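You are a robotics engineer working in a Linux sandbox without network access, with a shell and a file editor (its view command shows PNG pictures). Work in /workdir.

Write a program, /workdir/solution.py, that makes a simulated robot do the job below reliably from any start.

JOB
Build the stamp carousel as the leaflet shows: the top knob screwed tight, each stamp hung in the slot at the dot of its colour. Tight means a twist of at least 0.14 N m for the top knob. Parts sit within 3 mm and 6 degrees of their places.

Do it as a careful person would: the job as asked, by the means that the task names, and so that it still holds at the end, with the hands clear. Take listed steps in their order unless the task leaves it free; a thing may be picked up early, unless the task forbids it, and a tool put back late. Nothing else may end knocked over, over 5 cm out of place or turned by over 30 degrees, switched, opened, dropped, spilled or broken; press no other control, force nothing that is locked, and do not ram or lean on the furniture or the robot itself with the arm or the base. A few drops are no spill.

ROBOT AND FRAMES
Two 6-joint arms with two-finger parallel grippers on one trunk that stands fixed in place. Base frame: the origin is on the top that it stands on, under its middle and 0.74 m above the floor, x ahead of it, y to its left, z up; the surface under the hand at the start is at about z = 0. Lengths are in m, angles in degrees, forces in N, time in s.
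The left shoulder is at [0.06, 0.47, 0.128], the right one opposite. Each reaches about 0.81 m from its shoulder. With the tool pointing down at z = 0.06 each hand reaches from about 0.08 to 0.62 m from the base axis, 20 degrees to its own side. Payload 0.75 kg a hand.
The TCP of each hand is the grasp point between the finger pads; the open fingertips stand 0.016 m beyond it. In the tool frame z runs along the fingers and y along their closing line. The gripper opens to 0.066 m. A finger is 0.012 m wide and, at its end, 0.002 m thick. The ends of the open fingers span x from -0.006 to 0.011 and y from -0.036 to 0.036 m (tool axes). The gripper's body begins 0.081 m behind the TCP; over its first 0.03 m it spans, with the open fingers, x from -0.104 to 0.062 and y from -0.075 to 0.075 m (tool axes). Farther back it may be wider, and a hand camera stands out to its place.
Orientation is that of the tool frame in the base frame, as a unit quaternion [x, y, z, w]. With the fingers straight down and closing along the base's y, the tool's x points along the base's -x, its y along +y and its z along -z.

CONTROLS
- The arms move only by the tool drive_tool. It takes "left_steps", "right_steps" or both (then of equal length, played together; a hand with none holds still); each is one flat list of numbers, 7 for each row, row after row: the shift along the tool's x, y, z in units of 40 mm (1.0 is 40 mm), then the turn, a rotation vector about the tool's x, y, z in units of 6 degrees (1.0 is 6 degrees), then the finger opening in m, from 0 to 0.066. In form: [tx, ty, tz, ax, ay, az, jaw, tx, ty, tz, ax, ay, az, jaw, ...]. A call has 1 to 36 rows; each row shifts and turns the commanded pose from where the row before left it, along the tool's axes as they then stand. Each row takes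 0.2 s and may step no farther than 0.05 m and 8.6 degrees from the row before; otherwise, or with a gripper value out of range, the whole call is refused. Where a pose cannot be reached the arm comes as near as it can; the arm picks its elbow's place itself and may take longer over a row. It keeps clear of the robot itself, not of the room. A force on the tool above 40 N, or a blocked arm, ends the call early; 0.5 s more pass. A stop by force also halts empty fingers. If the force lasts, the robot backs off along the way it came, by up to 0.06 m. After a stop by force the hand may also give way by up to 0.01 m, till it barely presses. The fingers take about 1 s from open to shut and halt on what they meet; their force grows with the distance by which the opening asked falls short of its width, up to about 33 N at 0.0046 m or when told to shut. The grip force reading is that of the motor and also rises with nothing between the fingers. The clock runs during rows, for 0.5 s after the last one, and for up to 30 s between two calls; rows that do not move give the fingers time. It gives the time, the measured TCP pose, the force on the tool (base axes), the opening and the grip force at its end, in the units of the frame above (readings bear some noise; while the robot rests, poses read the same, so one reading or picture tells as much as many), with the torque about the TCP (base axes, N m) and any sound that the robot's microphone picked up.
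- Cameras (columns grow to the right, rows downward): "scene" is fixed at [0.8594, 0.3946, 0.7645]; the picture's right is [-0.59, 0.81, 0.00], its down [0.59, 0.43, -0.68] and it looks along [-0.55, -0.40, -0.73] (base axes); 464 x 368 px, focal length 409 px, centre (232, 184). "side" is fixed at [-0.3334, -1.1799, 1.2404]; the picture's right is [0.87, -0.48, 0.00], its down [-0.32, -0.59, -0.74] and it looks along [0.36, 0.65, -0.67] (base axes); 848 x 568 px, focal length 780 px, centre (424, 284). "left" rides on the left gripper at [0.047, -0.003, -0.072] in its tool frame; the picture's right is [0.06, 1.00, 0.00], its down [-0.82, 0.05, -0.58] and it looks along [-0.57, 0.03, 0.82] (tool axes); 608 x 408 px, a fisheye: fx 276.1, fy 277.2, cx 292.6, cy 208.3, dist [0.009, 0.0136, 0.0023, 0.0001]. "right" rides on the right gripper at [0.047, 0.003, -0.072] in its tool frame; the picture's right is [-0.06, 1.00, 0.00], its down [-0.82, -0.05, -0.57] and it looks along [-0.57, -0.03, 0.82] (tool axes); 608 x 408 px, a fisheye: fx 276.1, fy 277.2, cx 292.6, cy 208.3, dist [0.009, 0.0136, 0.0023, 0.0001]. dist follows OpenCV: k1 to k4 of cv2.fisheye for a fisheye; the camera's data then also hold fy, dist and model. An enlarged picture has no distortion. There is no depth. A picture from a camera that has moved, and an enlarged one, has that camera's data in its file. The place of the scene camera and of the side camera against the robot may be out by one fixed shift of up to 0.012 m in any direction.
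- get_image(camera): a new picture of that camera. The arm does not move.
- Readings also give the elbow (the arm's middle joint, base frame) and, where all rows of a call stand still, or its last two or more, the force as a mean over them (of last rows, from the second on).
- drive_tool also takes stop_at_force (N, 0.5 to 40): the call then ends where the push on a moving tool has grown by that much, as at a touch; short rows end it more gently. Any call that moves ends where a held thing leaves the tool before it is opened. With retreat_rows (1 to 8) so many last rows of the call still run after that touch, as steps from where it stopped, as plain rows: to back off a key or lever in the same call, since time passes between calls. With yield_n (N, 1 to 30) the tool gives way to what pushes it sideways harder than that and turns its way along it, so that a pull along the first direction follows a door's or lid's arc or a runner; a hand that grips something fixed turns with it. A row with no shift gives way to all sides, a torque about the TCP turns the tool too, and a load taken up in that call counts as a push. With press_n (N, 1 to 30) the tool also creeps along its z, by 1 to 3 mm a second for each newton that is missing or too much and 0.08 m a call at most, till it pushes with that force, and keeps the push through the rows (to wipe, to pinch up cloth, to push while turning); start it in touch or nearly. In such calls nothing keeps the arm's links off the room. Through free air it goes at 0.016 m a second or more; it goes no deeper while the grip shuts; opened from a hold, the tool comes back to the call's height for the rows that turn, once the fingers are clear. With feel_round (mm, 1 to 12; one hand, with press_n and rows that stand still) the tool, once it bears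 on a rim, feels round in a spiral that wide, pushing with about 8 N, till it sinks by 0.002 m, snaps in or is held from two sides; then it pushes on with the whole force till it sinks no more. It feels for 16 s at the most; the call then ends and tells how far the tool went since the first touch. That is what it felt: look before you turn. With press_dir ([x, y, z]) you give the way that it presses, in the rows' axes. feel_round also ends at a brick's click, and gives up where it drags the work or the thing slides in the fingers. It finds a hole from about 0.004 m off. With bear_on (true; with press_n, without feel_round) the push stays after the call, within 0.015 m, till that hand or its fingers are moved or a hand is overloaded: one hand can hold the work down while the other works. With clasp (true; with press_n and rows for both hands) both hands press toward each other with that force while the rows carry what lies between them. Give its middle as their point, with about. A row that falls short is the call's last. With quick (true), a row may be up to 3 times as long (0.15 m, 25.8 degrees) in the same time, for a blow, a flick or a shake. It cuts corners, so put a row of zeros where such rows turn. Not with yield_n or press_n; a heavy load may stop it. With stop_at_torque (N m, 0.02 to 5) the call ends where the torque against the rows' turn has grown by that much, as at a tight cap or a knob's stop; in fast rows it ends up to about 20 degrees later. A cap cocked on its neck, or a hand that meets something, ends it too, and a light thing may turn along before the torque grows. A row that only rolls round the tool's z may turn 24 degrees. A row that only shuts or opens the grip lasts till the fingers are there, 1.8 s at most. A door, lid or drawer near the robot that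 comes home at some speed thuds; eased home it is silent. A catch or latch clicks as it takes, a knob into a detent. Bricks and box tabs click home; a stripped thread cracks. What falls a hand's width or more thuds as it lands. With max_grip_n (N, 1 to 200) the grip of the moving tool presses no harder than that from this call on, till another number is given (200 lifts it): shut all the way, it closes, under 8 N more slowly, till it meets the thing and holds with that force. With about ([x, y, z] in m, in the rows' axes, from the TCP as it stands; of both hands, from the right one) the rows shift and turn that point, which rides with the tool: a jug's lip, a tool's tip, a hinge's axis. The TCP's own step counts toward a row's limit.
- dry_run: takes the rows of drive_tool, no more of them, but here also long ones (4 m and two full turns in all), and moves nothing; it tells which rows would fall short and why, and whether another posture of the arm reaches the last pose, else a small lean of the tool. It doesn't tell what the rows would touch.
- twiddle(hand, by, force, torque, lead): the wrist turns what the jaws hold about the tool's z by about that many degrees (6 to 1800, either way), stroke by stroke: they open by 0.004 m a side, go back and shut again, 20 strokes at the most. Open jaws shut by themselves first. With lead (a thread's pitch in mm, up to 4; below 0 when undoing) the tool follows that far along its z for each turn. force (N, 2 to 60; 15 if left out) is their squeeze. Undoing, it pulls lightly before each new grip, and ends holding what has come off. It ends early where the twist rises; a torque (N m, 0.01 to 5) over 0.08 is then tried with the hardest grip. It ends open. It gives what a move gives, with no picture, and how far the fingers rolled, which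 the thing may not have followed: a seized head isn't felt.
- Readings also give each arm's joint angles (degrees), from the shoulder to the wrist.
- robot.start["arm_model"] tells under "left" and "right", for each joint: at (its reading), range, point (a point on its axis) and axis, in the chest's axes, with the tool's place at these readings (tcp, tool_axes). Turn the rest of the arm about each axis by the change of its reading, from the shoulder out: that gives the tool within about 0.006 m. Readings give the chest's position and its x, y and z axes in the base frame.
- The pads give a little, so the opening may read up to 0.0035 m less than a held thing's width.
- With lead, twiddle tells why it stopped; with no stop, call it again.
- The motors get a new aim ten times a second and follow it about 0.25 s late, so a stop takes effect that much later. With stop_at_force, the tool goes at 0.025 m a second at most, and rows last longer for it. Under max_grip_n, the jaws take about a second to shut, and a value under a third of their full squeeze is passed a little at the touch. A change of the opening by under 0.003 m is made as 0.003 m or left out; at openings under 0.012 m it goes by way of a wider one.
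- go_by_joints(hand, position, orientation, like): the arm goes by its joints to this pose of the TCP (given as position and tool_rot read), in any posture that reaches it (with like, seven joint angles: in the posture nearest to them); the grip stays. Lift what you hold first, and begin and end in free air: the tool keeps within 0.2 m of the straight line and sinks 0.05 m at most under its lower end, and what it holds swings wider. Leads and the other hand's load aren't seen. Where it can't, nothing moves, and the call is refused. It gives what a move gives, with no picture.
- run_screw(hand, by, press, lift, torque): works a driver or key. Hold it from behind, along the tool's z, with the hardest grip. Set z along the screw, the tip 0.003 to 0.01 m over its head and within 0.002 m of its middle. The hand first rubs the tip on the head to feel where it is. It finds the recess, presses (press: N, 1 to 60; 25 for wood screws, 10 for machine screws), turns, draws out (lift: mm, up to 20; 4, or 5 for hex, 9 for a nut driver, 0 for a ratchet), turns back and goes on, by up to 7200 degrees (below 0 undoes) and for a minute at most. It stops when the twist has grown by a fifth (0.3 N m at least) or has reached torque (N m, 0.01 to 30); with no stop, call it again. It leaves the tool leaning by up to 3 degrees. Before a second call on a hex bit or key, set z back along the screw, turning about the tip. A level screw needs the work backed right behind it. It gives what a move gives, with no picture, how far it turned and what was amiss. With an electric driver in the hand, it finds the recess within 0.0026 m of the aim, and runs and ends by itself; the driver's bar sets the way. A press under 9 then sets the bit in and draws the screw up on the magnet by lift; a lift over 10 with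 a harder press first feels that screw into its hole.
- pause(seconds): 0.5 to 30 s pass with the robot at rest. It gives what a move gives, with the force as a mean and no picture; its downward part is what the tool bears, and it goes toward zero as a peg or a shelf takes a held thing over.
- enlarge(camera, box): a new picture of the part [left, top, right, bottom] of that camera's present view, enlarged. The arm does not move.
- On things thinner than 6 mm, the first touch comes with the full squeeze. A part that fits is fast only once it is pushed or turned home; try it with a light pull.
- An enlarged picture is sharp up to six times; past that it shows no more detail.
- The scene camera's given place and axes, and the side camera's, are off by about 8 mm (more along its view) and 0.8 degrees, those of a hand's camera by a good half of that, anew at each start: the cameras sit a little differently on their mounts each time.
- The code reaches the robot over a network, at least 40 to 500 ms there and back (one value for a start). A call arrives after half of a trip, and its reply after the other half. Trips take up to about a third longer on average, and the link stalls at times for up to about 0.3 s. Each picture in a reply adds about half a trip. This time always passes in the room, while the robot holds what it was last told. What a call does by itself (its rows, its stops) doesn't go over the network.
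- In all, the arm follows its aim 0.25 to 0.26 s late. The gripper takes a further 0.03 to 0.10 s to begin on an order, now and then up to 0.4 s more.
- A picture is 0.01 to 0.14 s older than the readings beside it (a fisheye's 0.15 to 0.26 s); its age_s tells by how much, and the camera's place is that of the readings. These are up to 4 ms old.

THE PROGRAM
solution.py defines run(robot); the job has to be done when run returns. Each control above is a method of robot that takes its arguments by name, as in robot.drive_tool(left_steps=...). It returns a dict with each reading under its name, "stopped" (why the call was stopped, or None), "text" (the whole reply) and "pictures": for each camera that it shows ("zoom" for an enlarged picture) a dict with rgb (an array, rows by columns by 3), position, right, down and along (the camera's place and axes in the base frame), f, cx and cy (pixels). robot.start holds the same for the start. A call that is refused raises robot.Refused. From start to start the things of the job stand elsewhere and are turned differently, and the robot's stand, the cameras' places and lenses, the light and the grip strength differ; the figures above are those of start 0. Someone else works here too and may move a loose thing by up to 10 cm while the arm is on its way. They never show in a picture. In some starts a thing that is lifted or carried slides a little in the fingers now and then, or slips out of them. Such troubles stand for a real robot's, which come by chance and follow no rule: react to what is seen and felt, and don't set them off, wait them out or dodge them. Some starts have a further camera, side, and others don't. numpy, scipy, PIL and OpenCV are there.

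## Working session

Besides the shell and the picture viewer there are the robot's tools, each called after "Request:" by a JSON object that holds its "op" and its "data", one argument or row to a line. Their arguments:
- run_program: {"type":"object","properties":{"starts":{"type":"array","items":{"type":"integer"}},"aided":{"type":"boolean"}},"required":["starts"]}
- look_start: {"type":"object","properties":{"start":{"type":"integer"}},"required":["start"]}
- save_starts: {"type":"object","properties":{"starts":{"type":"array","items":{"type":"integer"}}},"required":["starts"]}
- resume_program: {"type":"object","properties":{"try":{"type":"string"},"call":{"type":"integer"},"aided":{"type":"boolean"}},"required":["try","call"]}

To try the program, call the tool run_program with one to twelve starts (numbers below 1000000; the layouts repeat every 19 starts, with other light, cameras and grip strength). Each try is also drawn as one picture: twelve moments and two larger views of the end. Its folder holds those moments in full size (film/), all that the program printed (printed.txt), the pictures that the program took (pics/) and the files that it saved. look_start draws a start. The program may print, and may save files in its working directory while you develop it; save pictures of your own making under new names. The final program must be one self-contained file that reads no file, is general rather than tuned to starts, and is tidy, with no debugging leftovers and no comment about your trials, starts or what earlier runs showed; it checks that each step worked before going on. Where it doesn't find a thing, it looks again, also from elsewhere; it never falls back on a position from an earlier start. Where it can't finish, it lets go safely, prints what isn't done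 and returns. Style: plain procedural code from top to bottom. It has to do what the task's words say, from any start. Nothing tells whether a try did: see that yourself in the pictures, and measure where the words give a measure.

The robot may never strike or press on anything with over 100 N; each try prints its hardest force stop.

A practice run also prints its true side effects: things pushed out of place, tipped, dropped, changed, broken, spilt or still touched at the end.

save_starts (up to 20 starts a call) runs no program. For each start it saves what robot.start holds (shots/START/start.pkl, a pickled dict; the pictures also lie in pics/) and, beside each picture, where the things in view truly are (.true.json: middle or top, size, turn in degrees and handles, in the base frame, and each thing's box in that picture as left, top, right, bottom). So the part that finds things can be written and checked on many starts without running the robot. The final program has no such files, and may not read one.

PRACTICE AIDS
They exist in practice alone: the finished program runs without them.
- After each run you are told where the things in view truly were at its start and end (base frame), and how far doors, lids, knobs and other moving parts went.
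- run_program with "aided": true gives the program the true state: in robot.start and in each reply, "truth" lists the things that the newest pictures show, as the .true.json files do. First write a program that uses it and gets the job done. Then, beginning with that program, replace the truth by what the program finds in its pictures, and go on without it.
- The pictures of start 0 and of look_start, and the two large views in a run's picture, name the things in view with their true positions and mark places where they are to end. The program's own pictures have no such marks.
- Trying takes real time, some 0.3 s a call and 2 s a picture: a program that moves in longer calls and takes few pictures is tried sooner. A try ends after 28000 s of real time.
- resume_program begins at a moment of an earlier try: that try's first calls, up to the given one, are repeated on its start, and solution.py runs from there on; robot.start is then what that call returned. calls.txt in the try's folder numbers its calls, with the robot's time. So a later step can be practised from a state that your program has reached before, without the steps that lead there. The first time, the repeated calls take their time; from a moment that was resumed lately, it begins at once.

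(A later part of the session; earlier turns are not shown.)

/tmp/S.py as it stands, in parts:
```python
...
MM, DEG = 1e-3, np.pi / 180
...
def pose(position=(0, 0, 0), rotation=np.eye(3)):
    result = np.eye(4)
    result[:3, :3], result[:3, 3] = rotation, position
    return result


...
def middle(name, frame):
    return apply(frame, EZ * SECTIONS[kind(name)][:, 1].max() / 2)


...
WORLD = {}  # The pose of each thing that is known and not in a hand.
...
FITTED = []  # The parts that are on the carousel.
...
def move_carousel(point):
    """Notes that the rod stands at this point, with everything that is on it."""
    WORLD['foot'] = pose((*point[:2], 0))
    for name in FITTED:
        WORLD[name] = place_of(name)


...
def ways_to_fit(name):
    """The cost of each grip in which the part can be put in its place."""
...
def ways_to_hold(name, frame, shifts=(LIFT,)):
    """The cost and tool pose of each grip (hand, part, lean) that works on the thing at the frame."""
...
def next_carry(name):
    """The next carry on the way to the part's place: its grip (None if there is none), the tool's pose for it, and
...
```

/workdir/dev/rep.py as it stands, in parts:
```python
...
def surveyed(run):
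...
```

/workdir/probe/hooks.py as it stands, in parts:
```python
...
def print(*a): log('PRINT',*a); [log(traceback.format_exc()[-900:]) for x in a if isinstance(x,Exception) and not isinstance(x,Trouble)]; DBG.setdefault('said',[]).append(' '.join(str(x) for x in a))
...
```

```bash
cd /workdir && cat > t108.py <<'E'
from dev.rep import *
run='063_start282'; surveyed(run)
print({n:((middle(n,f)/MM).round(1),f[:3,2]) for n,f in WORLD.items() if n in ('bearing','column')},WORLD['parts board'][:3,3]/MM,np.arctan2(*WORLD['parts board'][1::-1,0])/DEG)
WORLD['foot']=pose((.214,-.023,0)); FITTED.append('column'); move_carousel(WORLD['foot'][:3,3])
print(next_carry('bearing')[0],{(g[0][0],round(g[2]/DEG)):round(w[0],1) for g,w in ways_to_hold('bearing',WORLD['bearing']).items()},{(g[0][0],round(g[2]/DEG)):round(w[0],1) for g,w in ways_to_fit('bearing').items()})
E
python t108.py; awk '$1>=72 && $1<=100' runs/063_start282/calls.txt | tr '\n' ';'
```

```text
{'bearing': (array([360.3, 383.8,  12.2]), array([0., 0., 1.])), 'column': (array([344.4, 343.9,  38. ]), array([ 0., -0.,  1.]))} [263.1  285.26  -0.1 ] -17.40269559462282
None {} {('l', -15): np.float64(0.6), ('l', 15): np.float64(0.6), ('l', -28): np.float64(0.0), ('l', 28): np.float64(0.6), ('l', -42): np.float64(0.1), ('l', 42): np.float64(0.1), ('r', -15): np.float64(0.6), ('r', 15): np.float64(0.6), ('r', -28): np.float64(0.0), ('r', 28): np.float64(0.6), ('r', -42): np.float64(0.1), ('r', 42): np.float64(0.1)}
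72 181.5 s drive_tool;73 183.4 s drive_tool;74 183.7 s enlarge;75 186.0 s drive_tool;76 186.3 s enlarge;77 194.6 s drive_tool;78 194.8 s enlarge;79 196.7 s drive_tool;80 198.7 s drive_tool;81 198.9 s get_image;82 199.3 s enlarge;83 207.2 s go_by_joints;84 212.4 s drive_tool;85 215.2 s drive_tool;86 216.6 s drive_tool;87 221.8 s drive_tool;88 224.5 s drive_tool;89 229.2 s drive_tool;90 233.3 s drive_tool;91 233.6 s get_image;92 237.2 s drive_tool;93 237.4 s get_image;94 241.1 s drive_tool;95 241.4 s get_image;96 245.5 s drive_tool;97 245.8 s get_image;98 253.9 s drive_tool;99 255.3 s drive_tool;100 255.6 s get_image;
```

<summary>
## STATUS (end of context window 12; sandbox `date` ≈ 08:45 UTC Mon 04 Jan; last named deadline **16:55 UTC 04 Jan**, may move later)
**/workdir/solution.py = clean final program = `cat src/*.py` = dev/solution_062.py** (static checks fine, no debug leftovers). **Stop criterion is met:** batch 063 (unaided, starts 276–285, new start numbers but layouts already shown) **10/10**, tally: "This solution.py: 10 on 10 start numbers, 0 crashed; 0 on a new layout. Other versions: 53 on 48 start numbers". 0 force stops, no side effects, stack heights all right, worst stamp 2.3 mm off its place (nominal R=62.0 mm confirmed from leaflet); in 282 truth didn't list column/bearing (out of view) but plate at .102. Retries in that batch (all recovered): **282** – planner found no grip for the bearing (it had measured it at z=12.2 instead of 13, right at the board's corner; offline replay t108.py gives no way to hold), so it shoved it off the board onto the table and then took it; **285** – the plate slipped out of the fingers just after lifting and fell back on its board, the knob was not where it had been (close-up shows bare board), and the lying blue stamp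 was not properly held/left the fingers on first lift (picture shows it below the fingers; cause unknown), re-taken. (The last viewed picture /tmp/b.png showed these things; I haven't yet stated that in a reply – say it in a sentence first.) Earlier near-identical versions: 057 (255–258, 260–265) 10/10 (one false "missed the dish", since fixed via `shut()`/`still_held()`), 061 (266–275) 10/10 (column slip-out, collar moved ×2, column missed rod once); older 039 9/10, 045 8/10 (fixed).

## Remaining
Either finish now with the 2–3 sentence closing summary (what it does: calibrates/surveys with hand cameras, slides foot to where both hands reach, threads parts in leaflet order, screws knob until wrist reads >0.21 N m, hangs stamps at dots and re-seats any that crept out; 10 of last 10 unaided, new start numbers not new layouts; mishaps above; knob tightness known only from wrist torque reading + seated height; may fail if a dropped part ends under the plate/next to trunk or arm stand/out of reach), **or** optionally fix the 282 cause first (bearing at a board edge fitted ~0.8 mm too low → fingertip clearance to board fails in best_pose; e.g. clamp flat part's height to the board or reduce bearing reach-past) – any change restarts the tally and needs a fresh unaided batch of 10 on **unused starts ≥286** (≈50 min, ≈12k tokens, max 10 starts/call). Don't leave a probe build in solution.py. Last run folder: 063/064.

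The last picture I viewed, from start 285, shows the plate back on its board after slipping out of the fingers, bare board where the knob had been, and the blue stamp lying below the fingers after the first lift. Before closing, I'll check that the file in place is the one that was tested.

```bash
cd /workdir && cat src/*.py | cmp - solution.py && cmp solution.py dev/solution_062.py && echo same && wc solution.py && python -m py_compile solution.py && grep -n "open(\|imwrite\|pickle\|truth\|\.save(\|np\.load\|imread" solution.py; ls; ls -d */ | tail
```

```text
same
  2390  14776 112779 solution.py
__pycache__
dev
e.py
kin.py
mem.py
mk.py
mont.py
pics
probe
runs
shots
solution.py
src
start0
t0.py
t0.txt
t1.py
t10.py
t100.py
t101.py
t102.py
t103.py
t104.py
t105.py
t106.py
t107.py
t108.py
t11.py
t12.py
t2.py
t20.py
t21.py
t22.py
t23.py
t24.py
t25.py
t26.py
t27.py
t28.py
t3.py
t30.py
t31.py
t32.py
t33.py
t34.py
t35.py
t36.py
t37.py
t38.py
t4.py
t40.py
t41.py
t42.py
t43.py
t44.py
t45.py
t46.py
t5.py
t50.py
t51.py
t52.py
t53.py
t54.py
t55.py
t56.py
t57.py
t58.py
t59.py
t6.py
t60.py
t61.py
t62.py
t63.py
t64.py
t65.py
t66.py
t67.py
t68.py
t69.py
t7.py
t70.py
t71.py
t72.py
t73.py
t74.py
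t75.py
t76.py
t77.py
t8.py
t80.py
t81.py
t82.py
t83.py
t84.py
t85.py
t86.py
t87.py
t88.py
t89.py
t9.py
t90.py
t91.py
t92.py
t93.py
t94.py
t95.py
t96.py
t97.py
t98.py
t99.py
worlds.pkl
__pycache__/
dev/
pics/
probe/
runs/
shots/
src/
start0/
```

```bash
cd /workdir && grep -n "#" solution.py | head -120; grep -n -i "start [0-9]\|trial\|earlier run\|batch\|debug" solution.py
```

```text
19:# ---------------------------------------------------------------- poses
62:# ---------------------------------------------------------------- arms
244:# ---------------------------------------------------------------- the things and their shapes
253:# Half sections (radius, height) in mm, counter-clockwise. A thing's z runs up its axis from its underside.
271:# Colours as multiples of the table's, with how far their brightness varies, and a circle (mm) inside the paint.
417:# ---------------------------------------------------------------- pictures
553:# ---------------------------------------------------------------- fitting shapes to edges
555:WIDE, NARROW = (8, 5, 3, 2, 1.2, 0.7), (3, 2, 1.2, 0.7)  # How far (mm) an edge is sought in each round of a fit.
663:# ---------------------------------------------------------------- finding things
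667:PERCHES = {'foot': (0.06, 0.014), 'plate': (0.078, PLATE_THICKNESS)}  # Radius and top of what a part can land on.
935:# ---------------------------------------------------------------- calibrating the arms
1049:# ---------------------------------------------------------------- room to move
1051:WORLD = {}  # The pose of each thing that is known and not in a hand.
1054:# Cylinders (radius, bottom, top) in mm that enclose each thing.
1263:# ---------------------------------------------------------------- looking round
1265:# Tool x, y (toward the arm's own side), z, yaw and pitch for a look over one half of the table.
1372:# ---------------------------------------------------------------- the carousel
1376:FITTED = []  # The parts that are on the carousel.
1377:SLOTS = {}  # For each stamp, the number of its slot, counted from the plate's x.
1506:# ---------------------------------------------------------------- choosing grips
1508:# Where the pads take each thing: height on its axis, radius there, how far the fingertips reach past, and how wide
1509:# they open for it (mm). A stamp is taken by its head, or by its neck where it lies in a tight corner.
1752:# ---------------------------------------------------------------- taking and setting down
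1950:# ---------------------------------------------------------------- the steps of the leaflet
1953:TIGHT, WRIST_FRICTION = 0.14, 0.07  # N m
2263:# ---------------------------------------------------------------- the job
```

```bash
cd /workdir && cat t108.py && cat src/j_plan.py
```

```text
from dev.rep import *
run='063_start282'; surveyed(run)
print({n:((middle(n,f)/MM).round(1),f[:3,2]) for n,f in WORLD.items() if n in ('bearing','column')},WORLD['parts board'][:3,3]/MM,np.arctan2(*WORLD['parts board'][1::-1,0])/DEG)
WORLD['foot']=pose((.214,-.023,0)); FITTED.append('column'); move_carousel(WORLD['foot'][:3,3])
print(next_carry('bearing')[0],{(g[0][0],round(g[2]/DEG)):round(w[0],1) for g,w in ways_to_hold('bearing',WORLD['bearing']).items()},{(g[0][0],round(g[2]/DEG)):round(w[0],1) for g,w in ways_to_fit('bearing').items()})
# ---------------------------------------------------------------- choosing grips

# Where the pads take each thing: height on its axis, radius there, how far the fingertips reach past, and how wide
# they open for it (mm). A stamp is taken by its head, or by its neck where it lies in a tight corner.
GRIPS = {part: np.array(grip) * MM for part, grip in {
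    'foot': (95, 4, 8, 44), 'column': (56, 11, 7, 38), 'bearing': (6, 16, 5, 48), 'plate': (17.5, 13, 7, 42),
    'collar': (12, 10, 7, 36), 'dish': (10, 27, 7, 66), 'knob': (11, 15, 7, 46), 'stamp': (56, 12, 6, 40),
    'neck': (31, 4.5, 4.5, 21)}.items()}
SLIGHT_LEANS = np.array([0, -15, 15, -28, 28, -42, 42]) * DEG
STEEP_LEANS = np.array([-55, 55, -70, 70, -90, 90, -107, 107, -125, 125, -138, 138]) * DEG
STAND_OFF, LIFT, SLOT_RUN, SLOT_RISE, SHOVE_JAW = 0.06, EZ * 0.025, 0.042, 0.008, 0.004


def hold(part, lean):
    """The thing's pose in the tool's frame when the fingers come at it leaning by this much from its axis."""
    height, _, depth, _ = GRIPS[part]
    if part != 'neck':
        to_end = height if abs(lean) < 90 * DEG else SECTIONS[part][:, 1].max() - height
        short_of_end = (to_end - 0.8 * MM - 5 * MM * abs(np.sin(lean))) / max(abs(np.cos(lean)), 0.5)
        depth = np.clip(short_of_end, depth / 2, depth)
    across = 0.0 if part == 'knob' and lean == 0 else 0.0038
    return pose((across, 0, 0.016 - depth)) @ turn(-EY * (np.pi + lean)) @ pose(-EZ * height)


def opening_for(part):
    return GRIPS[part][3]


def best_pose(hand, name, part, frame, held, shifts=(LIFT,), penalty=lambda tool: 0):
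    """The cost and the pose of the tool that holds the thing at the frame most easily, in any spin about its axis.

    The tool must also be able to back off, and to take the thing along each of the shifts. A grip that has been
    taken already may do with less room than one that is being planned."""
    spheres, names = hand_spheres(opening_for(part)), all_but(name)
    if ARMS[hand]['load'] == name:
        spheres[:, 3] -= 1.8 * MM
    options = []
    for spin in np.arange(0, 360, 10) * DEG + np.arctan2(frame[2, 1], frame[2, 0]):
        tool = frame @ turn(EZ * spin) @ inverse(held)
        if abs(tool[2, 1]) < 0.52 and tool[2, 2] < -0.3 and joints_for(hand, tool) is not None:
            stops = [tool @ pose(-EZ * STAND_OFF * f) for f in (0, 0.3, 1)] + [pose(shift) @ tool for shift in shifts]
            qs = [joints_for(hand, stop) for stop in stops]
            if all(q is not None for q in qs):
                options.append((max(strain(q) for q in qs) + 6 * tool[2, 1] ** 2 + penalty(tool), tool, qs))
    best = np.inf, None
    for cost, tool, qs in sorted(options, key=lambda option: option[0]):
        if cost < best[0] and room(hand, qs[0], spheres, names) > 0.3 * MM:
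            points = np.vstack([apply(true_tool(hand, q), spheres[:, :3]) for q in qs[:2]])
            gaps = np.minimum(distances(points, all_but(name, *BOARDS)), robot_distances(points))
            gap = (gaps - np.tile(spheres[:, 3], 2)).min()
            cost += max(0, 1 - gap / 0.012) ** 2 + 4 * max(0, 1 - leeway(hand, qs[0], spheres) / 0.01) ** 2
            if cost < best[0] and gap > 2 * MM and all(room(hand, q, spheres, names) > 1.5 * MM for q in qs[1:]):
                best = cost, tool
    return best


def hanging_pose(hand, name, place, held):
    """The cost and the pose of the tool that holds a stamp in a slot on the arm's side, with the camera outside."""
    facing = place[:3, 0] @ unit((shoulder(hand) - WORLD['foot'][:3, 3]) * [1, 1, 0])
    if facing < -0.1:
        return np.inf, None
    tool = place @ turn(EZ * (1.5 * np.pi - np.arctan2(held[1, 1], held[1, 0]))) @ inverse(held)
    outer = pose(place[:3, 0] * SLOT_RUN + EZ * SLOT_RISE) @ tool
    qs = [joints_for(hand, stop) for stop in (tool, outer, tool @ pose(-EZ * STAND_OFF))]
    spheres = hand_spheres(opening_for('stamp'))
    if any(q is None for q in qs) or room(hand, qs[0], spheres, FITTED[:len(STACK)]) < 0:
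        return np.inf, None
    in_the_way = all_but(name, 'foot', *FITTED) + ['knob']
    gap = room(hand, qs[1], np.vstack([spheres, load_spheres(name, held)]), in_the_way)
    cost = max(map(strain, qs)) + 2 * max(0, 1 - gap / 0.022) ** 2 + (1 - facing) ** 2
    return (cost, tool) if gap > 0.008 else (np.inf, None)


def turn_costs(hand, name, held, count):
    """For so many places round the plate, the cost of entering a slot at one of them and turning it to another."""
    costs = np.array([hanging_pose(hand, name, slot_place(WORLD['plate'], 2 * np.pi * k / count), held)[0]
                      for k in range(count)])
    table = np.full((count, count), np.inf)
    for start in range(count):
        for step in range(-count // 4, count // 4 + 1):
            passed = costs[np.linspace(start, start + step, abs(step) + 1).round().astype(int) % count]
            table[start, (start + step) % count] = (passed[0] + passed.max() + passed[-1] + abs(step) / count) / 3
    return table


def next_turn(hand, name, held, count=72):
    """The cost, the slot and the angle of the next turn of the plate, which is made with the held stamp's neck.

    Turns by other empty slots bring the stamp's own slot to the hand; a turn by its own brings the next one."""
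    waiting = [name] + [other for other in STAMPS if other != name and not is_on_carousel(other)]
    table = turn_costs(hand, name, held, count)
    tables = [np.roll(table, -SLOTS[slot] * count // 8, (0, 1)) for slot in waiting]
    further = np.zeros(count)
    for own in (1, 0)[len(waiting) == 1:]:
        options = [tables[own] + np.minimum(further, 4)]
        for _ in range(6):
            further = np.min(options, axis=(0, 2))
            options[1:] = [other + 0.4 + further for other in tables[own + 1:]]
    first = np.array(options)[:, 0]
    slot, step = np.unravel_index(first.argmin(), first.shape)
    return first.min(), waiting[slot], ((step / count + 0.5) % 1 - 0.5) * 2 * np.pi


def threading_pose(hand, name, held):
    """The cost and the pose of the tool that holds a part in its place on the rod."""
    place = place_of(name)
    return best_pose(hand, name, name, place, held, [EZ * (ROD_TIP + 0.025 - place[2, 3])])


def ways_to_fit(name):
    """The cost of each grip in which the part can be put in its place."""
    ways = {}
    for hand in SIDE:
        for lean in SLIGHT_LEANS[:1 if name == 'knob' else None]:
            held = hold(kind(name), lean)
            if name in STAMPS:
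                cost = 0.3 * next_turn(hand, name, held, 32)[0] + abs(lean)
            else:
                cost = threading_pose(hand, name, held)[0]
            if np.isfinite(cost):
                ways[hand, kind(name), lean] = cost, None
    return ways


def off_table(point):
    """How far a point lies outside the middle of the table, where things are safe from its edges."""
    return outside(abs(point[0] - 0.33) - 0.2, abs(point[1]) - 0.52)


def free_spots(name):
    """A few roomy spots on the table or a board, well apart, where the thing can be put down."""
    radius = HULLS[kind(name)][:, 0].max()
    spots = np.array([(x, y, 0) for x in np.arange(0.14, 0.52, 0.015) for y in np.arange(-0.5, 0.51, 0.015)])
    gaps = np.min([distances(spots + EZ * z, all_but(name, *BOARDS)) for z in (0.005, 0.05, 0.1)]
                  + [robot_distances(spots) - 0.03], axis=0) - radius
    borders = np.array([off_board(spot) for spot in spots])
    reaches = np.hypot(spots[:, 0] - shoulder('left')[0], np.abs(spots[:, 1]) - shoulder('left')[1])
    merits = np.minimum(gaps, 0.08) + np.minimum(np.abs(borders), 0.05) - 0.3 * np.abs(reaches - 0.36)
    result = []
    for k in np.argsort(-merits):
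        apart = all(np.linalg.norm(spots[k] - spot) > 0.12 for spot in result)
        if apart and gaps[k] > 0.03 and abs(borders[k]) > radius + 0.02:
            result.append(spots[k] + EZ * BOARD_TOP * (borders[k] < 0))
    return result[:10]


def lying_at(name, spot, heading):
    return resting(name, pose(spot) @ turn(EZ * heading) @ turn(EY * np.pi / 2)
                   @ pose(-EZ * SECTIONS[kind(name)][:, 1].max() / 2), spot[2])


def ways_to_hold(name, frame, shifts=(LIFT,)):
    """The cost and tool pose of each grip (hand, part, lean) that works on the thing at the frame."""
    hands = [hand for hand in SIDE if np.linalg.norm(frame[:3, 3] - shoulder(hand)) < 0.72]
    grips = [(hand, kind(name), lean) for hand in hands for lean in (*SLIGHT_LEANS, *STEEP_LEANS)]
    if name in STAMPS and is_lying(frame):
        grips += [(hand, 'neck', lean * DEG) for hand in hands for lean in (-90, 90, -107)]
    ways = {grip: best_pose(grip[0], name, grip[1], frame, hold(*grip[1:]), shifts) for grip in grips}
    return {grip: way for grip, way in ways.items() if way[1] is not None}


def ways_to_take(name, frame):
    """The ways to hold a thing, at a higher cost where the arm could hardly lift it past the carousel."""
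    ways = ways_to_hold(name, frame)
    for (hand, part, lean), (cost, tool) in ways.items():
        spheres = np.vstack([hand_spheres(opening_for(part)), load_spheres(name, hold(part, lean))])
        rise = straight_path(hand, pose(LIFT) @ tool, raised(hand, pose(LIFT) @ tool, 0.22)) or []
        if any(room(hand, q, spheres, ['foot', *FITTED]) < 0.007 for q in rise):
            ways[hand, part, lean] = cost + 1.5, tool
    return ways


def cheapest(first, second):
    """The cost and the grip of the easiest carry between two sets of ways."""
    return min(((first[grip][0] + second[grip][0] + 0.3 * np.sin(grip[2]) ** 2 + 0.5 * (grip[1] == 'neck'), grip)
                for grip in first if grip in second), default=(np.inf, None))


def next_carry(name):
    """The next carry on the way to the part's place: its grip (None if there is none), the tool's pose for it, and
    the pose in which the part has to be put down for a new grip (None if this grip will do)."""
    onward = [(0.0, None, ways_to_fit(name))]
    if not onward[0][2]:
        raise Trouble('no hand reaches the place of the ' + title(name))
    starts = [WORLD[name]] + ([flipped(name, WORLD[name])] if name in EITHER_WAY_UP else [])
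    starts = [(frame, ways_to_take(name, frame)) for frame in starts]
    for stage in ('upright', 'lying', None):
        cost, frame, ways, grip, rest = min(
            ((further + carry[0], frame, ways, carry[1], rest) for frame, ways in starts
             for further, rest, there in onward for carry in [cheapest(ways, there)]), key=lambda option: option[0])
        if cost < (2.5 if stage == 'upright' else 3.5 if stage else np.inf):
            WORLD[name] = frame
            return grip, ways[grip][1], rest
        rests = []
        if stage == 'upright':
            spots = free_spots(name)
            rests = [pose(spot) for spot in spots]
        elif stage == 'lying' and name != 'plate':
            near = sorted(spots, key=lambda spot: np.linalg.norm(spot - WORLD[name][:3, 3]))[:4]
            rests = [lying_at(name, spot, heading) for spot in near for heading in np.arange(8) * 45 * DEG]
        for rest in rests:
            ways = ways_to_hold(name, rest)
            from_there = min(further + cheapest(ways, there)[0] for further, _, there in onward)
            onward.append((1.1 + np.linalg.norm((rest - WORLD[name])[:2, 3]) + from_there, rest, ways))
    return None, None, None


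def ways_out(name):
    """Level shifts that give a thing more space without running it into another or toward an edge, the best first."""
    centre, body = middle(name, WORLD[name]), load_spheres(name, WORLD[name])[:, :3]
    others = all_but(name, *BOARDS)

    def gap(points):
        return min(distances(points, others).min(), robot_distances(points).min())

    def space(shift):
        return gap(centre + shift + np.outer([0.03, 0.08], EZ))

    shifts = [shift for length in (0.04, 0.07) for shift in ring(length, 0, 24)[0]
              if space(shift) > space(0) + 0.005 and off_table(centre + shift) <= max(off_table(centre), 0)
              and all(gap(body + shift * f) > min(gap(body), 0) - 2 * MM for f in (0.2, 0.4, 0.7, 1))]
    return sorted(shifts, key=space, reverse=True)


def best_shove(name):
    """The hand and the tool's first and last pose that push a hemmed-in thing toward open space, or None."""
    spheres, centre = hand_spheres(SHOVE_JAW), middle(name, WORLD[name])

    def free(hand, tool, names, backs=(0, 0.2, 0.5, 1)):
        qs = (joints_for(hand, tool @ pose(-EZ * STAND_OFF * f)) for f in backs)
        return all(q is not None and room(hand, q, spheres, names) > MM for q in qs)

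    for shift, rise, pitch, yaw in product(ways_out(name), (0, 0.006), np.array([0, -25, 25, -38, -48]) * DEG,
                                           np.arange(0, 360, 20) * DEG):
        start = pointing_down(centre + EZ * rise, yaw, pitch) @ inverse(FINGERTIPS)
        while distances(apply(start, spheres[:, :3]), [name]).min() < 0.005:
            start = pose(-unit(shift) * 0.003) @ start
        end = pose(shift + unit(shift) * 0.006) @ start
        for hand in SIDE:
            between = (nudge(start, difference(start, end) * f) for f in (0.2, 0.4, 0.6, 0.8))
            if free(hand, start, WORLD) and free(hand, end, all_but(name)) and \
                    all(free(hand, tool, all_but(name), [0]) for tool in between):
                return hand, start, end
    return None
```

```bash
cd /workdir && ls src runs | head -100; cat src/g_*.py
```

```text
runs:
002_start2
003_start2
004_start2
005_start3
006_start15
006_start3
006_start5
007_start10
007_start3
008_start19
008_start21
008_start25
009_start19
009_start21
009_start22
009_start25
009_start26
009_start29
009_start30
009_start31
009_start33
009_start35
010_start22
011_start22
011_start34
012_start22
012_start34
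013_start34
014_start22
014_start34
014_start40
014_start43
015_start34
016_start34
017_start34
018_start34
019_start34
020_start34
021_start34
022_start34
023_start34
024_start34
025_start34
026_start23
026_start24
026_start28
026_start34
027_start23
027_start24
027_start34
028_start20
028_start27
028_start32
029_start27
030_start27
031_start27
032_start36
032_start37
032_start38
032_start44
032_start50
032_start53
033_start57
033_start58
033_start59
033_start63
033_start66
033_start67
033_start68
033_start70
035_start76
035_start78
035_start79
035_start80
035_start81
035_start82
035_start83
035_start84
035_start87
035_start89
035_start90
035_start92
036_start76
036_start78
036_start79
036_start80
036_start82
036_start83
036_start84
036_start87
036_start89
036_start92
037_start191
037_start194
037_start195
037_start199
037_start200
037_start202
037_start204
# ---------------------------------------------------------------- room to move

WORLD = {}  # The pose of each thing that is known and not in a hand.
LOOSE_THINGS_TOP = 0.09

# Cylinders (radius, bottom, top) in mm that enclose each thing.
HULLS = {name: np.array(parts) * MM for name, parts in {
    'foot': [(60, 0, 13), (40, 0, 16), (15, 0, 18), (4, 0, 167)], 'column': [(11, 0, 60)], 'bearing': [(16, 0, 10)],
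    'plate': [(80, 0, 7), (13, 0, 24)], 'collar': [(10, 0, 20)], 'dish': [(27, 0, 16), (8, 0, 20)],
    'knob': [(9, 0, 6), (15, 6, 22)], 'stamp': [(15, 0, 16), (4.5, 0, 64), (12, 44, 64)]}.items()}


def all_but(*names):
    return [name for name in WORLD if name not in names]


def frame_of(name):
    for hand, arm in ARMS.items():
        if arm['load'] == name:
            return tool_now(hand) @ arm['held']
    return WORLD[name]


def outside(*excesses):
    """Signed distance from a shape that is bounded in several directions at right angles."""
    excesses = np.array(excesses)
    return np.linalg.norm(np.maximum(excesses, 0), axis=0) + np.minimum(excesses.max(0), 0)


def distances(points, names):
    """How far each point is from the nearest of these things."""
    result = np.ones(len(points))
    for name in names:
        x, y, z = apply(inverse(WORLD[name]), points).T
        if name in BOARDS:
            gaps = [outside(np.abs(x) - BOARDS[name][0], np.abs(y) - BOARDS[name][1], z - BOARD_TOP)]
        elif name == 'leaflet':
            before = unit(np.array([LEAFLET_LEAN, -LEAFLET_HEIGHT])) @ [z, x + LEAFLET_DEPTH / 2]
            gaps = [outside(np.max([before, z - LEAFLET_HEIGHT, x - LEAFLET_DEPTH / 2], axis=0),
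                            np.abs(y) - LEAFLET_WIDTH / 2) - 6 * MM]
        else:
            gaps = [outside(np.hypot(x, y) - radius, np.maximum(bottom - z, z - top))
                    for radius, bottom, top in HULLS[kind(name)]]
        result = np.min([result] + gaps, axis=0)
    return result


def box_spheres(*spans):
    """Spheres (mm) that cover a box."""
    return list(product(*(np.linspace(low + 4.5, high - 4.5, 1 + (high - low + 8) // 18) for low, high in spans), [8]))


def hand_spheres(width):
    """Middles (tool frame) and radii of spheres that cover the fingers, their rail, the cameras and the wrist."""
    sections = np.array([(16, -1, 9, 0, 2), (-15, -13, 15, 3, 16), (-35, -18, 17, 6, 25), (-45, -21, 28, 8, 29),
                         (-58, -23, 30, 9, 34), (-80, -25, 20, 9, 40)])
    spheres = []
    for z in (16, 10, 3, -5, -15, -25, -35, -45, -58, -70):
        x_low, x_high, y_in, y_out = (np.interp(-z, -sections[:, 0], column) for column in sections.T[1:])
        spheres += [(x, side * (y + width / 2 / MM), z, 0) for x in np.linspace(x_low, x_high, 3)
                    for y in (y_in, y_out) for side in (1, -1)]
    spheres += box_spheres((-21, 21), (-76, 76), (-100, -73)) + box_spheres((-116, 12), (-23, 22), (-135, -95))
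    spheres += [(47, 0, -78, 16), (-15, 0, -112, 34), (0, 0, -150, 48), (0, 0, -200, 45)]
    return np.array(spheres) * MM


def load_spheres(name, held):
    points = np.vstack([ring(r, height, max(8, int(r / 0.002)))[0] for radius, bottom, top in HULLS[kind(name)]
                        for r in np.arange(radius, 0.003, -0.013)
                        for height in np.linspace(bottom, top, 2 + int((top - bottom) / 0.015))])
    return np.column_stack([apply(held, points), np.zeros(len(points))])


def robot_distances(points):
    """Distances from the trunk and the arms' stands."""
    away = np.linalg.norm(points[:, :2], axis=1)
    gaps = [outside(away - radius, points[:, 2] - top) for radius, top in ((0.06, 0.06), (0.048, 0.125), (0.034, 1))]
    for hand in SIDE:
        away = np.linalg.norm(points[:, :2] - shoulder(hand)[:2], axis=1)
        gaps += [outside(away - 0.105, points[:, 2] - 0.025), outside(away - 0.075, points[:, 2] - 0.18)]
    return np.min(gaps, axis=0)


def leeway(hand, q, spheres):
    """How far the hand is from where the robot, going by its readings, halts it short of the arm's angular stand."""
    x, y, z = (apply(links(hand, q)[2], spheres[:, :3]) - shoulder(hand) * [1, 1, 0]).T
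    radius = 0.1 - 0.005 * np.cos(5 * np.arctan2(y, x))
    return (outside(np.hypot(x, y) - radius, z - 0.075) - spheres[:, 3]).min() - ARMS[hand]['keep_off']


def room(hand, q, spheres, names):
    """The least gap between the arm, at these readings, and the table, the robot and the named things."""
    tool = true_tool(hand, q)
    forearm = apply(links(hand, q)[1], np.outer([0.1, 0.17, 0.24], EX))
    points, radii = np.vstack([apply(tool, spheres[:, :3]), forearm]), np.r_[spheres[:, 3], np.full(3, 0.045)]
    near = [name for name in names if name == 'leaflet' or np.linalg.norm(WORLD[name][:2, 3] - tool[:2, 3]) < 0.3]
    gaps = np.min([distances(points, near), robot_distances(points), points[:, 2]], axis=0) - radii
    return min(gaps.min(), leeway(hand, q, spheres))


def carried_spheres(hand):
    arm = ARMS[hand]
    spheres = hand_spheres(max(arm['jaw'], arm['width']))
    return np.vstack([spheres, load_spheres(arm['load'], arm['held'])]) if arm['load'] else spheres


def raised(hand, tool, height):
    """The tool pose lifted to at least this height, drawn in toward the shoulder if need be."""
    inward = unit((shoulder(hand) - tool[:3, 3]) * [1, 1, 0])
    for drawn in (0, 0.03, 0.06, 0.1, 0.15, -0.05, -0.1) if height > tool[2, 3] else ():
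        result = pose(EZ * (height - tool[2, 3]) + drawn * inward) @ tool
        if joints_for(hand, result) is not None:
            return result
    return tool


def path_through(hand, stops):
    """Joint angles along straight lines from one tool pose to the next, or None."""
    legs = [straight_path(hand, start, end) for start, end in zip(stops, stops[1:]) if start is not end]
    return sum(legs, []) if all(legs) else None


def route(hand, goal):
    """Joint angles along a way up, over and down to the goal that keeps clear of everything, or None."""
    start, spheres = tool_now(hand), carried_spheres(hand)
    if joints_for(hand, goal) is None:
        return None
    gaps = [room(hand, q, spheres, WORLD) for q in (ARMS[hand]['q'], joints_for(hand, goal))]
    if gaps[1] < 0:
        return None

    def clear(path, margin):
        """Near its ends, a way may be as tight as they are."""
        for q in [a + f * (b - a) for a, b in zip(path, path[1:]) for f in (0.5, 1)]:
            aways = [np.linalg.norm((true_tool(hand, q) - tool)[:3, 3]) for tool in (start, goal)]
            wanted = [min(gap + 0.7 * away, max(gap, 0) + 4 * abs(margin) * away) - 2 * MM
                      for gap, away in zip(gaps, aways)]
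            if room(hand, q, spheres, WORLD) < min(margin, *wanted):
                return False
        return True

    least = max(start[2, 3], goal[2, 3]) - 5 * MM
    if np.linalg.norm(goal[:2, 3] - start[:2, 3]) > 0.06:
        least = max(least, LOOSE_THINGS_TOP + max(tool[2, 3] - apply(tool, spheres[:, :3])[:, 2].min()
                                                  for tool in (start, goal)))
    high, low = ([([raised(hand, start, height)], [raised(hand, goal, height)]) for height in heights]
                 for heights in (np.arange(least, 0.37, 0.04), np.arange(least - 0.04, 0, -0.04)))
    detours = [pair for ([first], [second]), aside in product(high + low, map(pose, ring(0.07, 0, 8)[0]))
               for pair in product(([first], [aside @ first], [aside @ start, aside @ first]),
                                   ([second], [aside @ second], [aside @ second, aside @ goal]))]
    roomy, tight = (0.007, 0.02, 0.007), (min(gaps[0], 0.005) - 2 * MM, 0.01, min(gaps[1], 0.005) - 2 * MM)
    for ways, margins in ((high, roomy), (high + low + detours, tight)):
        for outward, inward in ways:
            up, down = path_through(hand, [start, *outward]), path_through(hand, [*inward, goal])
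            if up is not None and down is not None and joints_for(hand, inward[0]) is not None:
                over = swing_path(hand, up[-1] if up else ARMS[hand]['q'], joints_for(hand, inward[0]))
                if all(map(clear, (up, over, down), margins)):
                    return up + over + down
    return None


def run_path(robot, hand, path, learn):
    """Follows a path and checks that the arm got there. In free air, what it is off by tells how the joints sag."""
    arm = ARMS[hand]
    if path is None:
        raise Trouble('there is no free way for the %s hand' % hand)
    stopped = follow(robot, hand, path)['stopped']
    if stopped:
        raise Trouble(stopped)
    miss = difference(tool_now(hand), true_tool(hand, path[-1]))
    if np.linalg.norm(miss[:3]) > 0.04 or np.linalg.norm(miss[3:]) > 15 * DEG:
        note_order(hand, arm['q'] - sag(hand, arm['q']))
        synchronise(robot, hand)
        raise Trouble('the %s hand is not where it was sent' % hand)
    if learn:
        arm['bias'] = arm['bias'] + 0.4 * (arm['q'] - path[-1])


def travel(robot, hand, goal):
    run_path(robot, hand, route(hand, goal), True)


def slide(robot, hand, goal, stride=0.012, learn=True):
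    """Moves slowly along a straight line and returns by how much the tool falls short."""
    run_path(robot, hand, straight_path(hand, tool_now(hand), goal, stride), learn)
    return difference(tool_now(hand), goal)


def feel_along(robot, hand, goal):
    """Moves slowly along a straight line until the tool is there or meets resistance."""
    path = straight_path(hand, tool_now(hand), goal, 0.006)
    if path:
        follow(robot, hand, path, stop_at_force=14)


def settle(robot, hand, goal, tolerance):
    """Slides to the goal, and again until the tool is over it within the tolerance."""
    for _ in range(4):
        short = slide(robot, hand, goal)
        if np.linalg.norm(short[:2]) < tolerance and abs(short[2]) < 1.5 * MM:
            break


def set_jaw(robot, hand, opening):
    ARMS[hand]['jaw'] = opening
    send(robot, hand, [ARMS[hand]['aim']] * 3)


def strain(q):
    """A cost for postures near the ends of the joints' ranges or with a stretched arm."""
    return (np.maximum(0, np.r_[45 * DEG - q[2], q[2] - 150 * DEG, abs(q[3]) - 45 * DEG, 30 * DEG - q[4],
                                q[4] - 112 * DEG, abs(q[5]) - 120 * DEG] / (25 * DEG)) ** 2).sum() + 0.05 * abs(q[5])
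```

```bash
cd /workdir && ls src && cat src/f_*.py && python t108.py
```

```text
a_base.py
b_arm.py
c_shapes.py
d_vision.py
e_find.py
f_calib.py
g_room.py
h_survey.py
i_carousel.py
j_plan.py
k_handle.py
l_steps.py
m_run.py
# ---------------------------------------------------------------- calibrating the arms

ARM_SPREAD = np.r_[np.array([0.5, 0.5, 0.5, 2, 2, 2]) * DEG, np.array([5, 3, 2]) * MM, np.array([0.5, 0.5, 0.2]) * DEG,
                   np.full(3, 0.1) * MM, np.full(3, 0.2) * DEG]
FINGERTIPS = pose((0.004, 0, 0.008))


def sighting(view, name, frame):
    """A thing's pose as one camera sees it, with a matrix that scales an error of it by how surely it is seen."""
    match = match_edges(view, name, frame, 1.5 * MM)
    trust = 0.1 * match['weight'] / (match['blur'] ** 2 + match['gap'] ** 2)
    spread = np.linalg.inv(match['slope'].T @ (match['slope'] * trust[:, None]) + np.eye(6))
    spread += np.diag(np.r_[np.full(3, 0.2 * MM), np.full(3, 0.1 * DEG)] ** 2)
    return dict(view=view, name=name, seen=inverse(view['camera']) @ frame,
                scale=np.linalg.inv(np.linalg.cholesky(spread)))


def adjust(sightings, landmarks):
    """Fits the errors of both arms to the sightings. A sighting that disagrees with the rest counts little.

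    landmarks holds a pose and its spread for each name. Returns the sightings that agree."""
    hands, names = list(ARMS), list(landmarks)
    views = {id(s['view']): s['view'] for s in sightings}
    spread = np.concatenate([ARM_SPREAD] * len(hands) + [landmarks[name][1] for name in names])

    def unpack(x):
        arms, things = np.split(x * spread, [len(ARM_SPREAD) * len(hands)])
        arms = dict(zip(hands, arms.reshape(len(hands), -1)))
        mounts = {hand: nudge(FINGERTIPS, arms[hand][12:]) @ inverse(FINGERTIPS) @ ARMS[hand]['mount']
                  for hand in hands}
        return arms, mounts, {name: nudge(landmarks[name][0], step) for name, step in zip(names, things.reshape(-1, 6))}

    def misses(x):
        arms, mounts, frames = unpack(x)
        cameras = {key: true_tool(view['hand'], view['q'], arms[view['hand']]) @ mounts[view['hand']]
                   for key, view in views.items()}
        return np.array([s['scale'] @ difference(frames[s['name']], cameras[id(s['view'])] @ s['seen'])
                         for s in sightings])

    x = np.zeros(len(spread))
    for k, hand in enumerate(hands):
        x[k * len(ARM_SPREAD):][:12] = ARMS[hand]['errors'] / ARM_SPREAD[:12]
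    for tolerance in (100, 30, 10, 5, 3, 3):
        miss = misses(x)
        slope = np.stack([(misses(x + 1e-4 * e) - miss).ravel() / 1e-4 for e in np.eye(len(x))], 1)
        step = np.zeros(len(x))
        for _ in range(10):
            left = ((miss + (slope @ step).reshape(-1, 6)) ** 2).sum(1)
            trust = np.repeat(1 / (1 + left / tolerance ** 2), 6)
            step = -np.linalg.solve(slope.T @ (slope * trust[:, None]) + np.eye(len(x)),
                                    slope.T @ (trust * miss.ravel()) + x)
        x += step
    agreeing = [s for s, miss in zip(sightings, misses(x)) if np.linalg.norm(miss) < 8]
    arms, mounts, _ = unpack(x)
    for hand in hands:
        ARMS[hand].update(errors=arms[hand][:12], mount=mounts[hand])
    return agreeing


def level(frame, height):
    """The upright pose at this height that is nearest to the frame."""
    return pose((*frame[:2, 3], height)) @ turn(EZ * np.arctan2(frame[1, 0], frame[0, 0]))


def calibrate_roughly(views):
    """Calibrates on the large things, which each picture shows well enough by itself."""
    found = {name: [] for name in ('foot', 'plate', *BOARDS)}
    for view in views:
        plan = plan_of([view], TABLE_AREA)
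        for name in found:
            for guess in candidates(plan, name, 2):
                frame = fit(name, guess, [view], 20, (4, 4, 10), (12, 8, 6, 4, 3, 2, 2))
                support, share = edge_support(view, name, frame)
                if support > 0.72 and share > 0.5:
                    found[name].append((view, frame))
                    break
    sightings, landmarks = [], {}
    for name, seen in found.items():
        if seen:
            places = np.array([frame[:2, 3] for _, frame in seen])
            near = np.linalg.norm(places[:, None] - places, axis=2) < 0.06
            chief = near.sum(1).argmax()
            home = level(seen[chief][1], BOARD_TOP if name == 'plate' else 0)
            height = 3 if name == 'plate' else 0.3
            landmarks[name] = home, np.r_[np.array([50, 50, height]) * MM, np.array([0.1, 0.1, 20]) * DEG]
            for (view, frame), keep in zip(seen, near[chief]):
                if keep:
                    slots = np.round(difference(frame, home)[5] / (45 * DEG)) if name == 'plate' else 0
                    sightings.append(sighting(view, name, frame @ turn(EZ * slots * 45 * DEG)))
    agreeing = adjust(sightings, landmarks) if sightings else []
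    for view in views:
        place_camera(view)
    return agreeing, landmarks


def calibrate_finely(views, large):
    """Adds every small thing in WORLD to the sightings of the large ones and calibrates again."""
    sightings, landmarks = large
    for name in STAMPS + ('bearing', 'collar', 'dish', 'knob'):
        if name in WORLD:
            frame = WORLD[name]
            _, shift, tilt = variants(name, frame)[-1]
            landmarks[name] = frame, np.r_[np.array(shift) * MM, np.array(tilt) * DEG]
            for view in views:
                if np.linalg.norm(view['camera'][:3, 3] - frame[:3, 3]) < 0.55:
                    seen = fit(name, frame, [view], 5, 2, (3, 2, 1.2))
                    support, share = edge_support(view, name, seen)
                    if support > 0.55 and share > 0.9:
                        sightings.append(sighting(view, name, seen))
    adjust(sightings, landmarks)
    for view in views:
        place_camera(view)


{'bearing': (array([360.3, 383.8,  12.2]), array([0., 0., 1.])), 'column': (array([344.4, 343.9,  38. ]), array([ 0., -0.,  1.]))} [263.1  285.26  -0.1 ] -17.40269559462282
None {} {('l', -15): np.float64(0.6), ('l', 15): np.float64(0.6), ('l', -28): np.float64(0.0), ('l', 28): np.float64(0.6), ('l', -42): np.float64(0.1), ('l', 42): np.float64(0.1), ('r', -15): np.float64(0.6), ('r', 15): np.float64(0.6), ('r', -28): np.float64(0.0), ('r', 28): np.float64(0.6), ('r', -42): np.float64(0.1), ('r', 42): np.float64(0.1)}
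```

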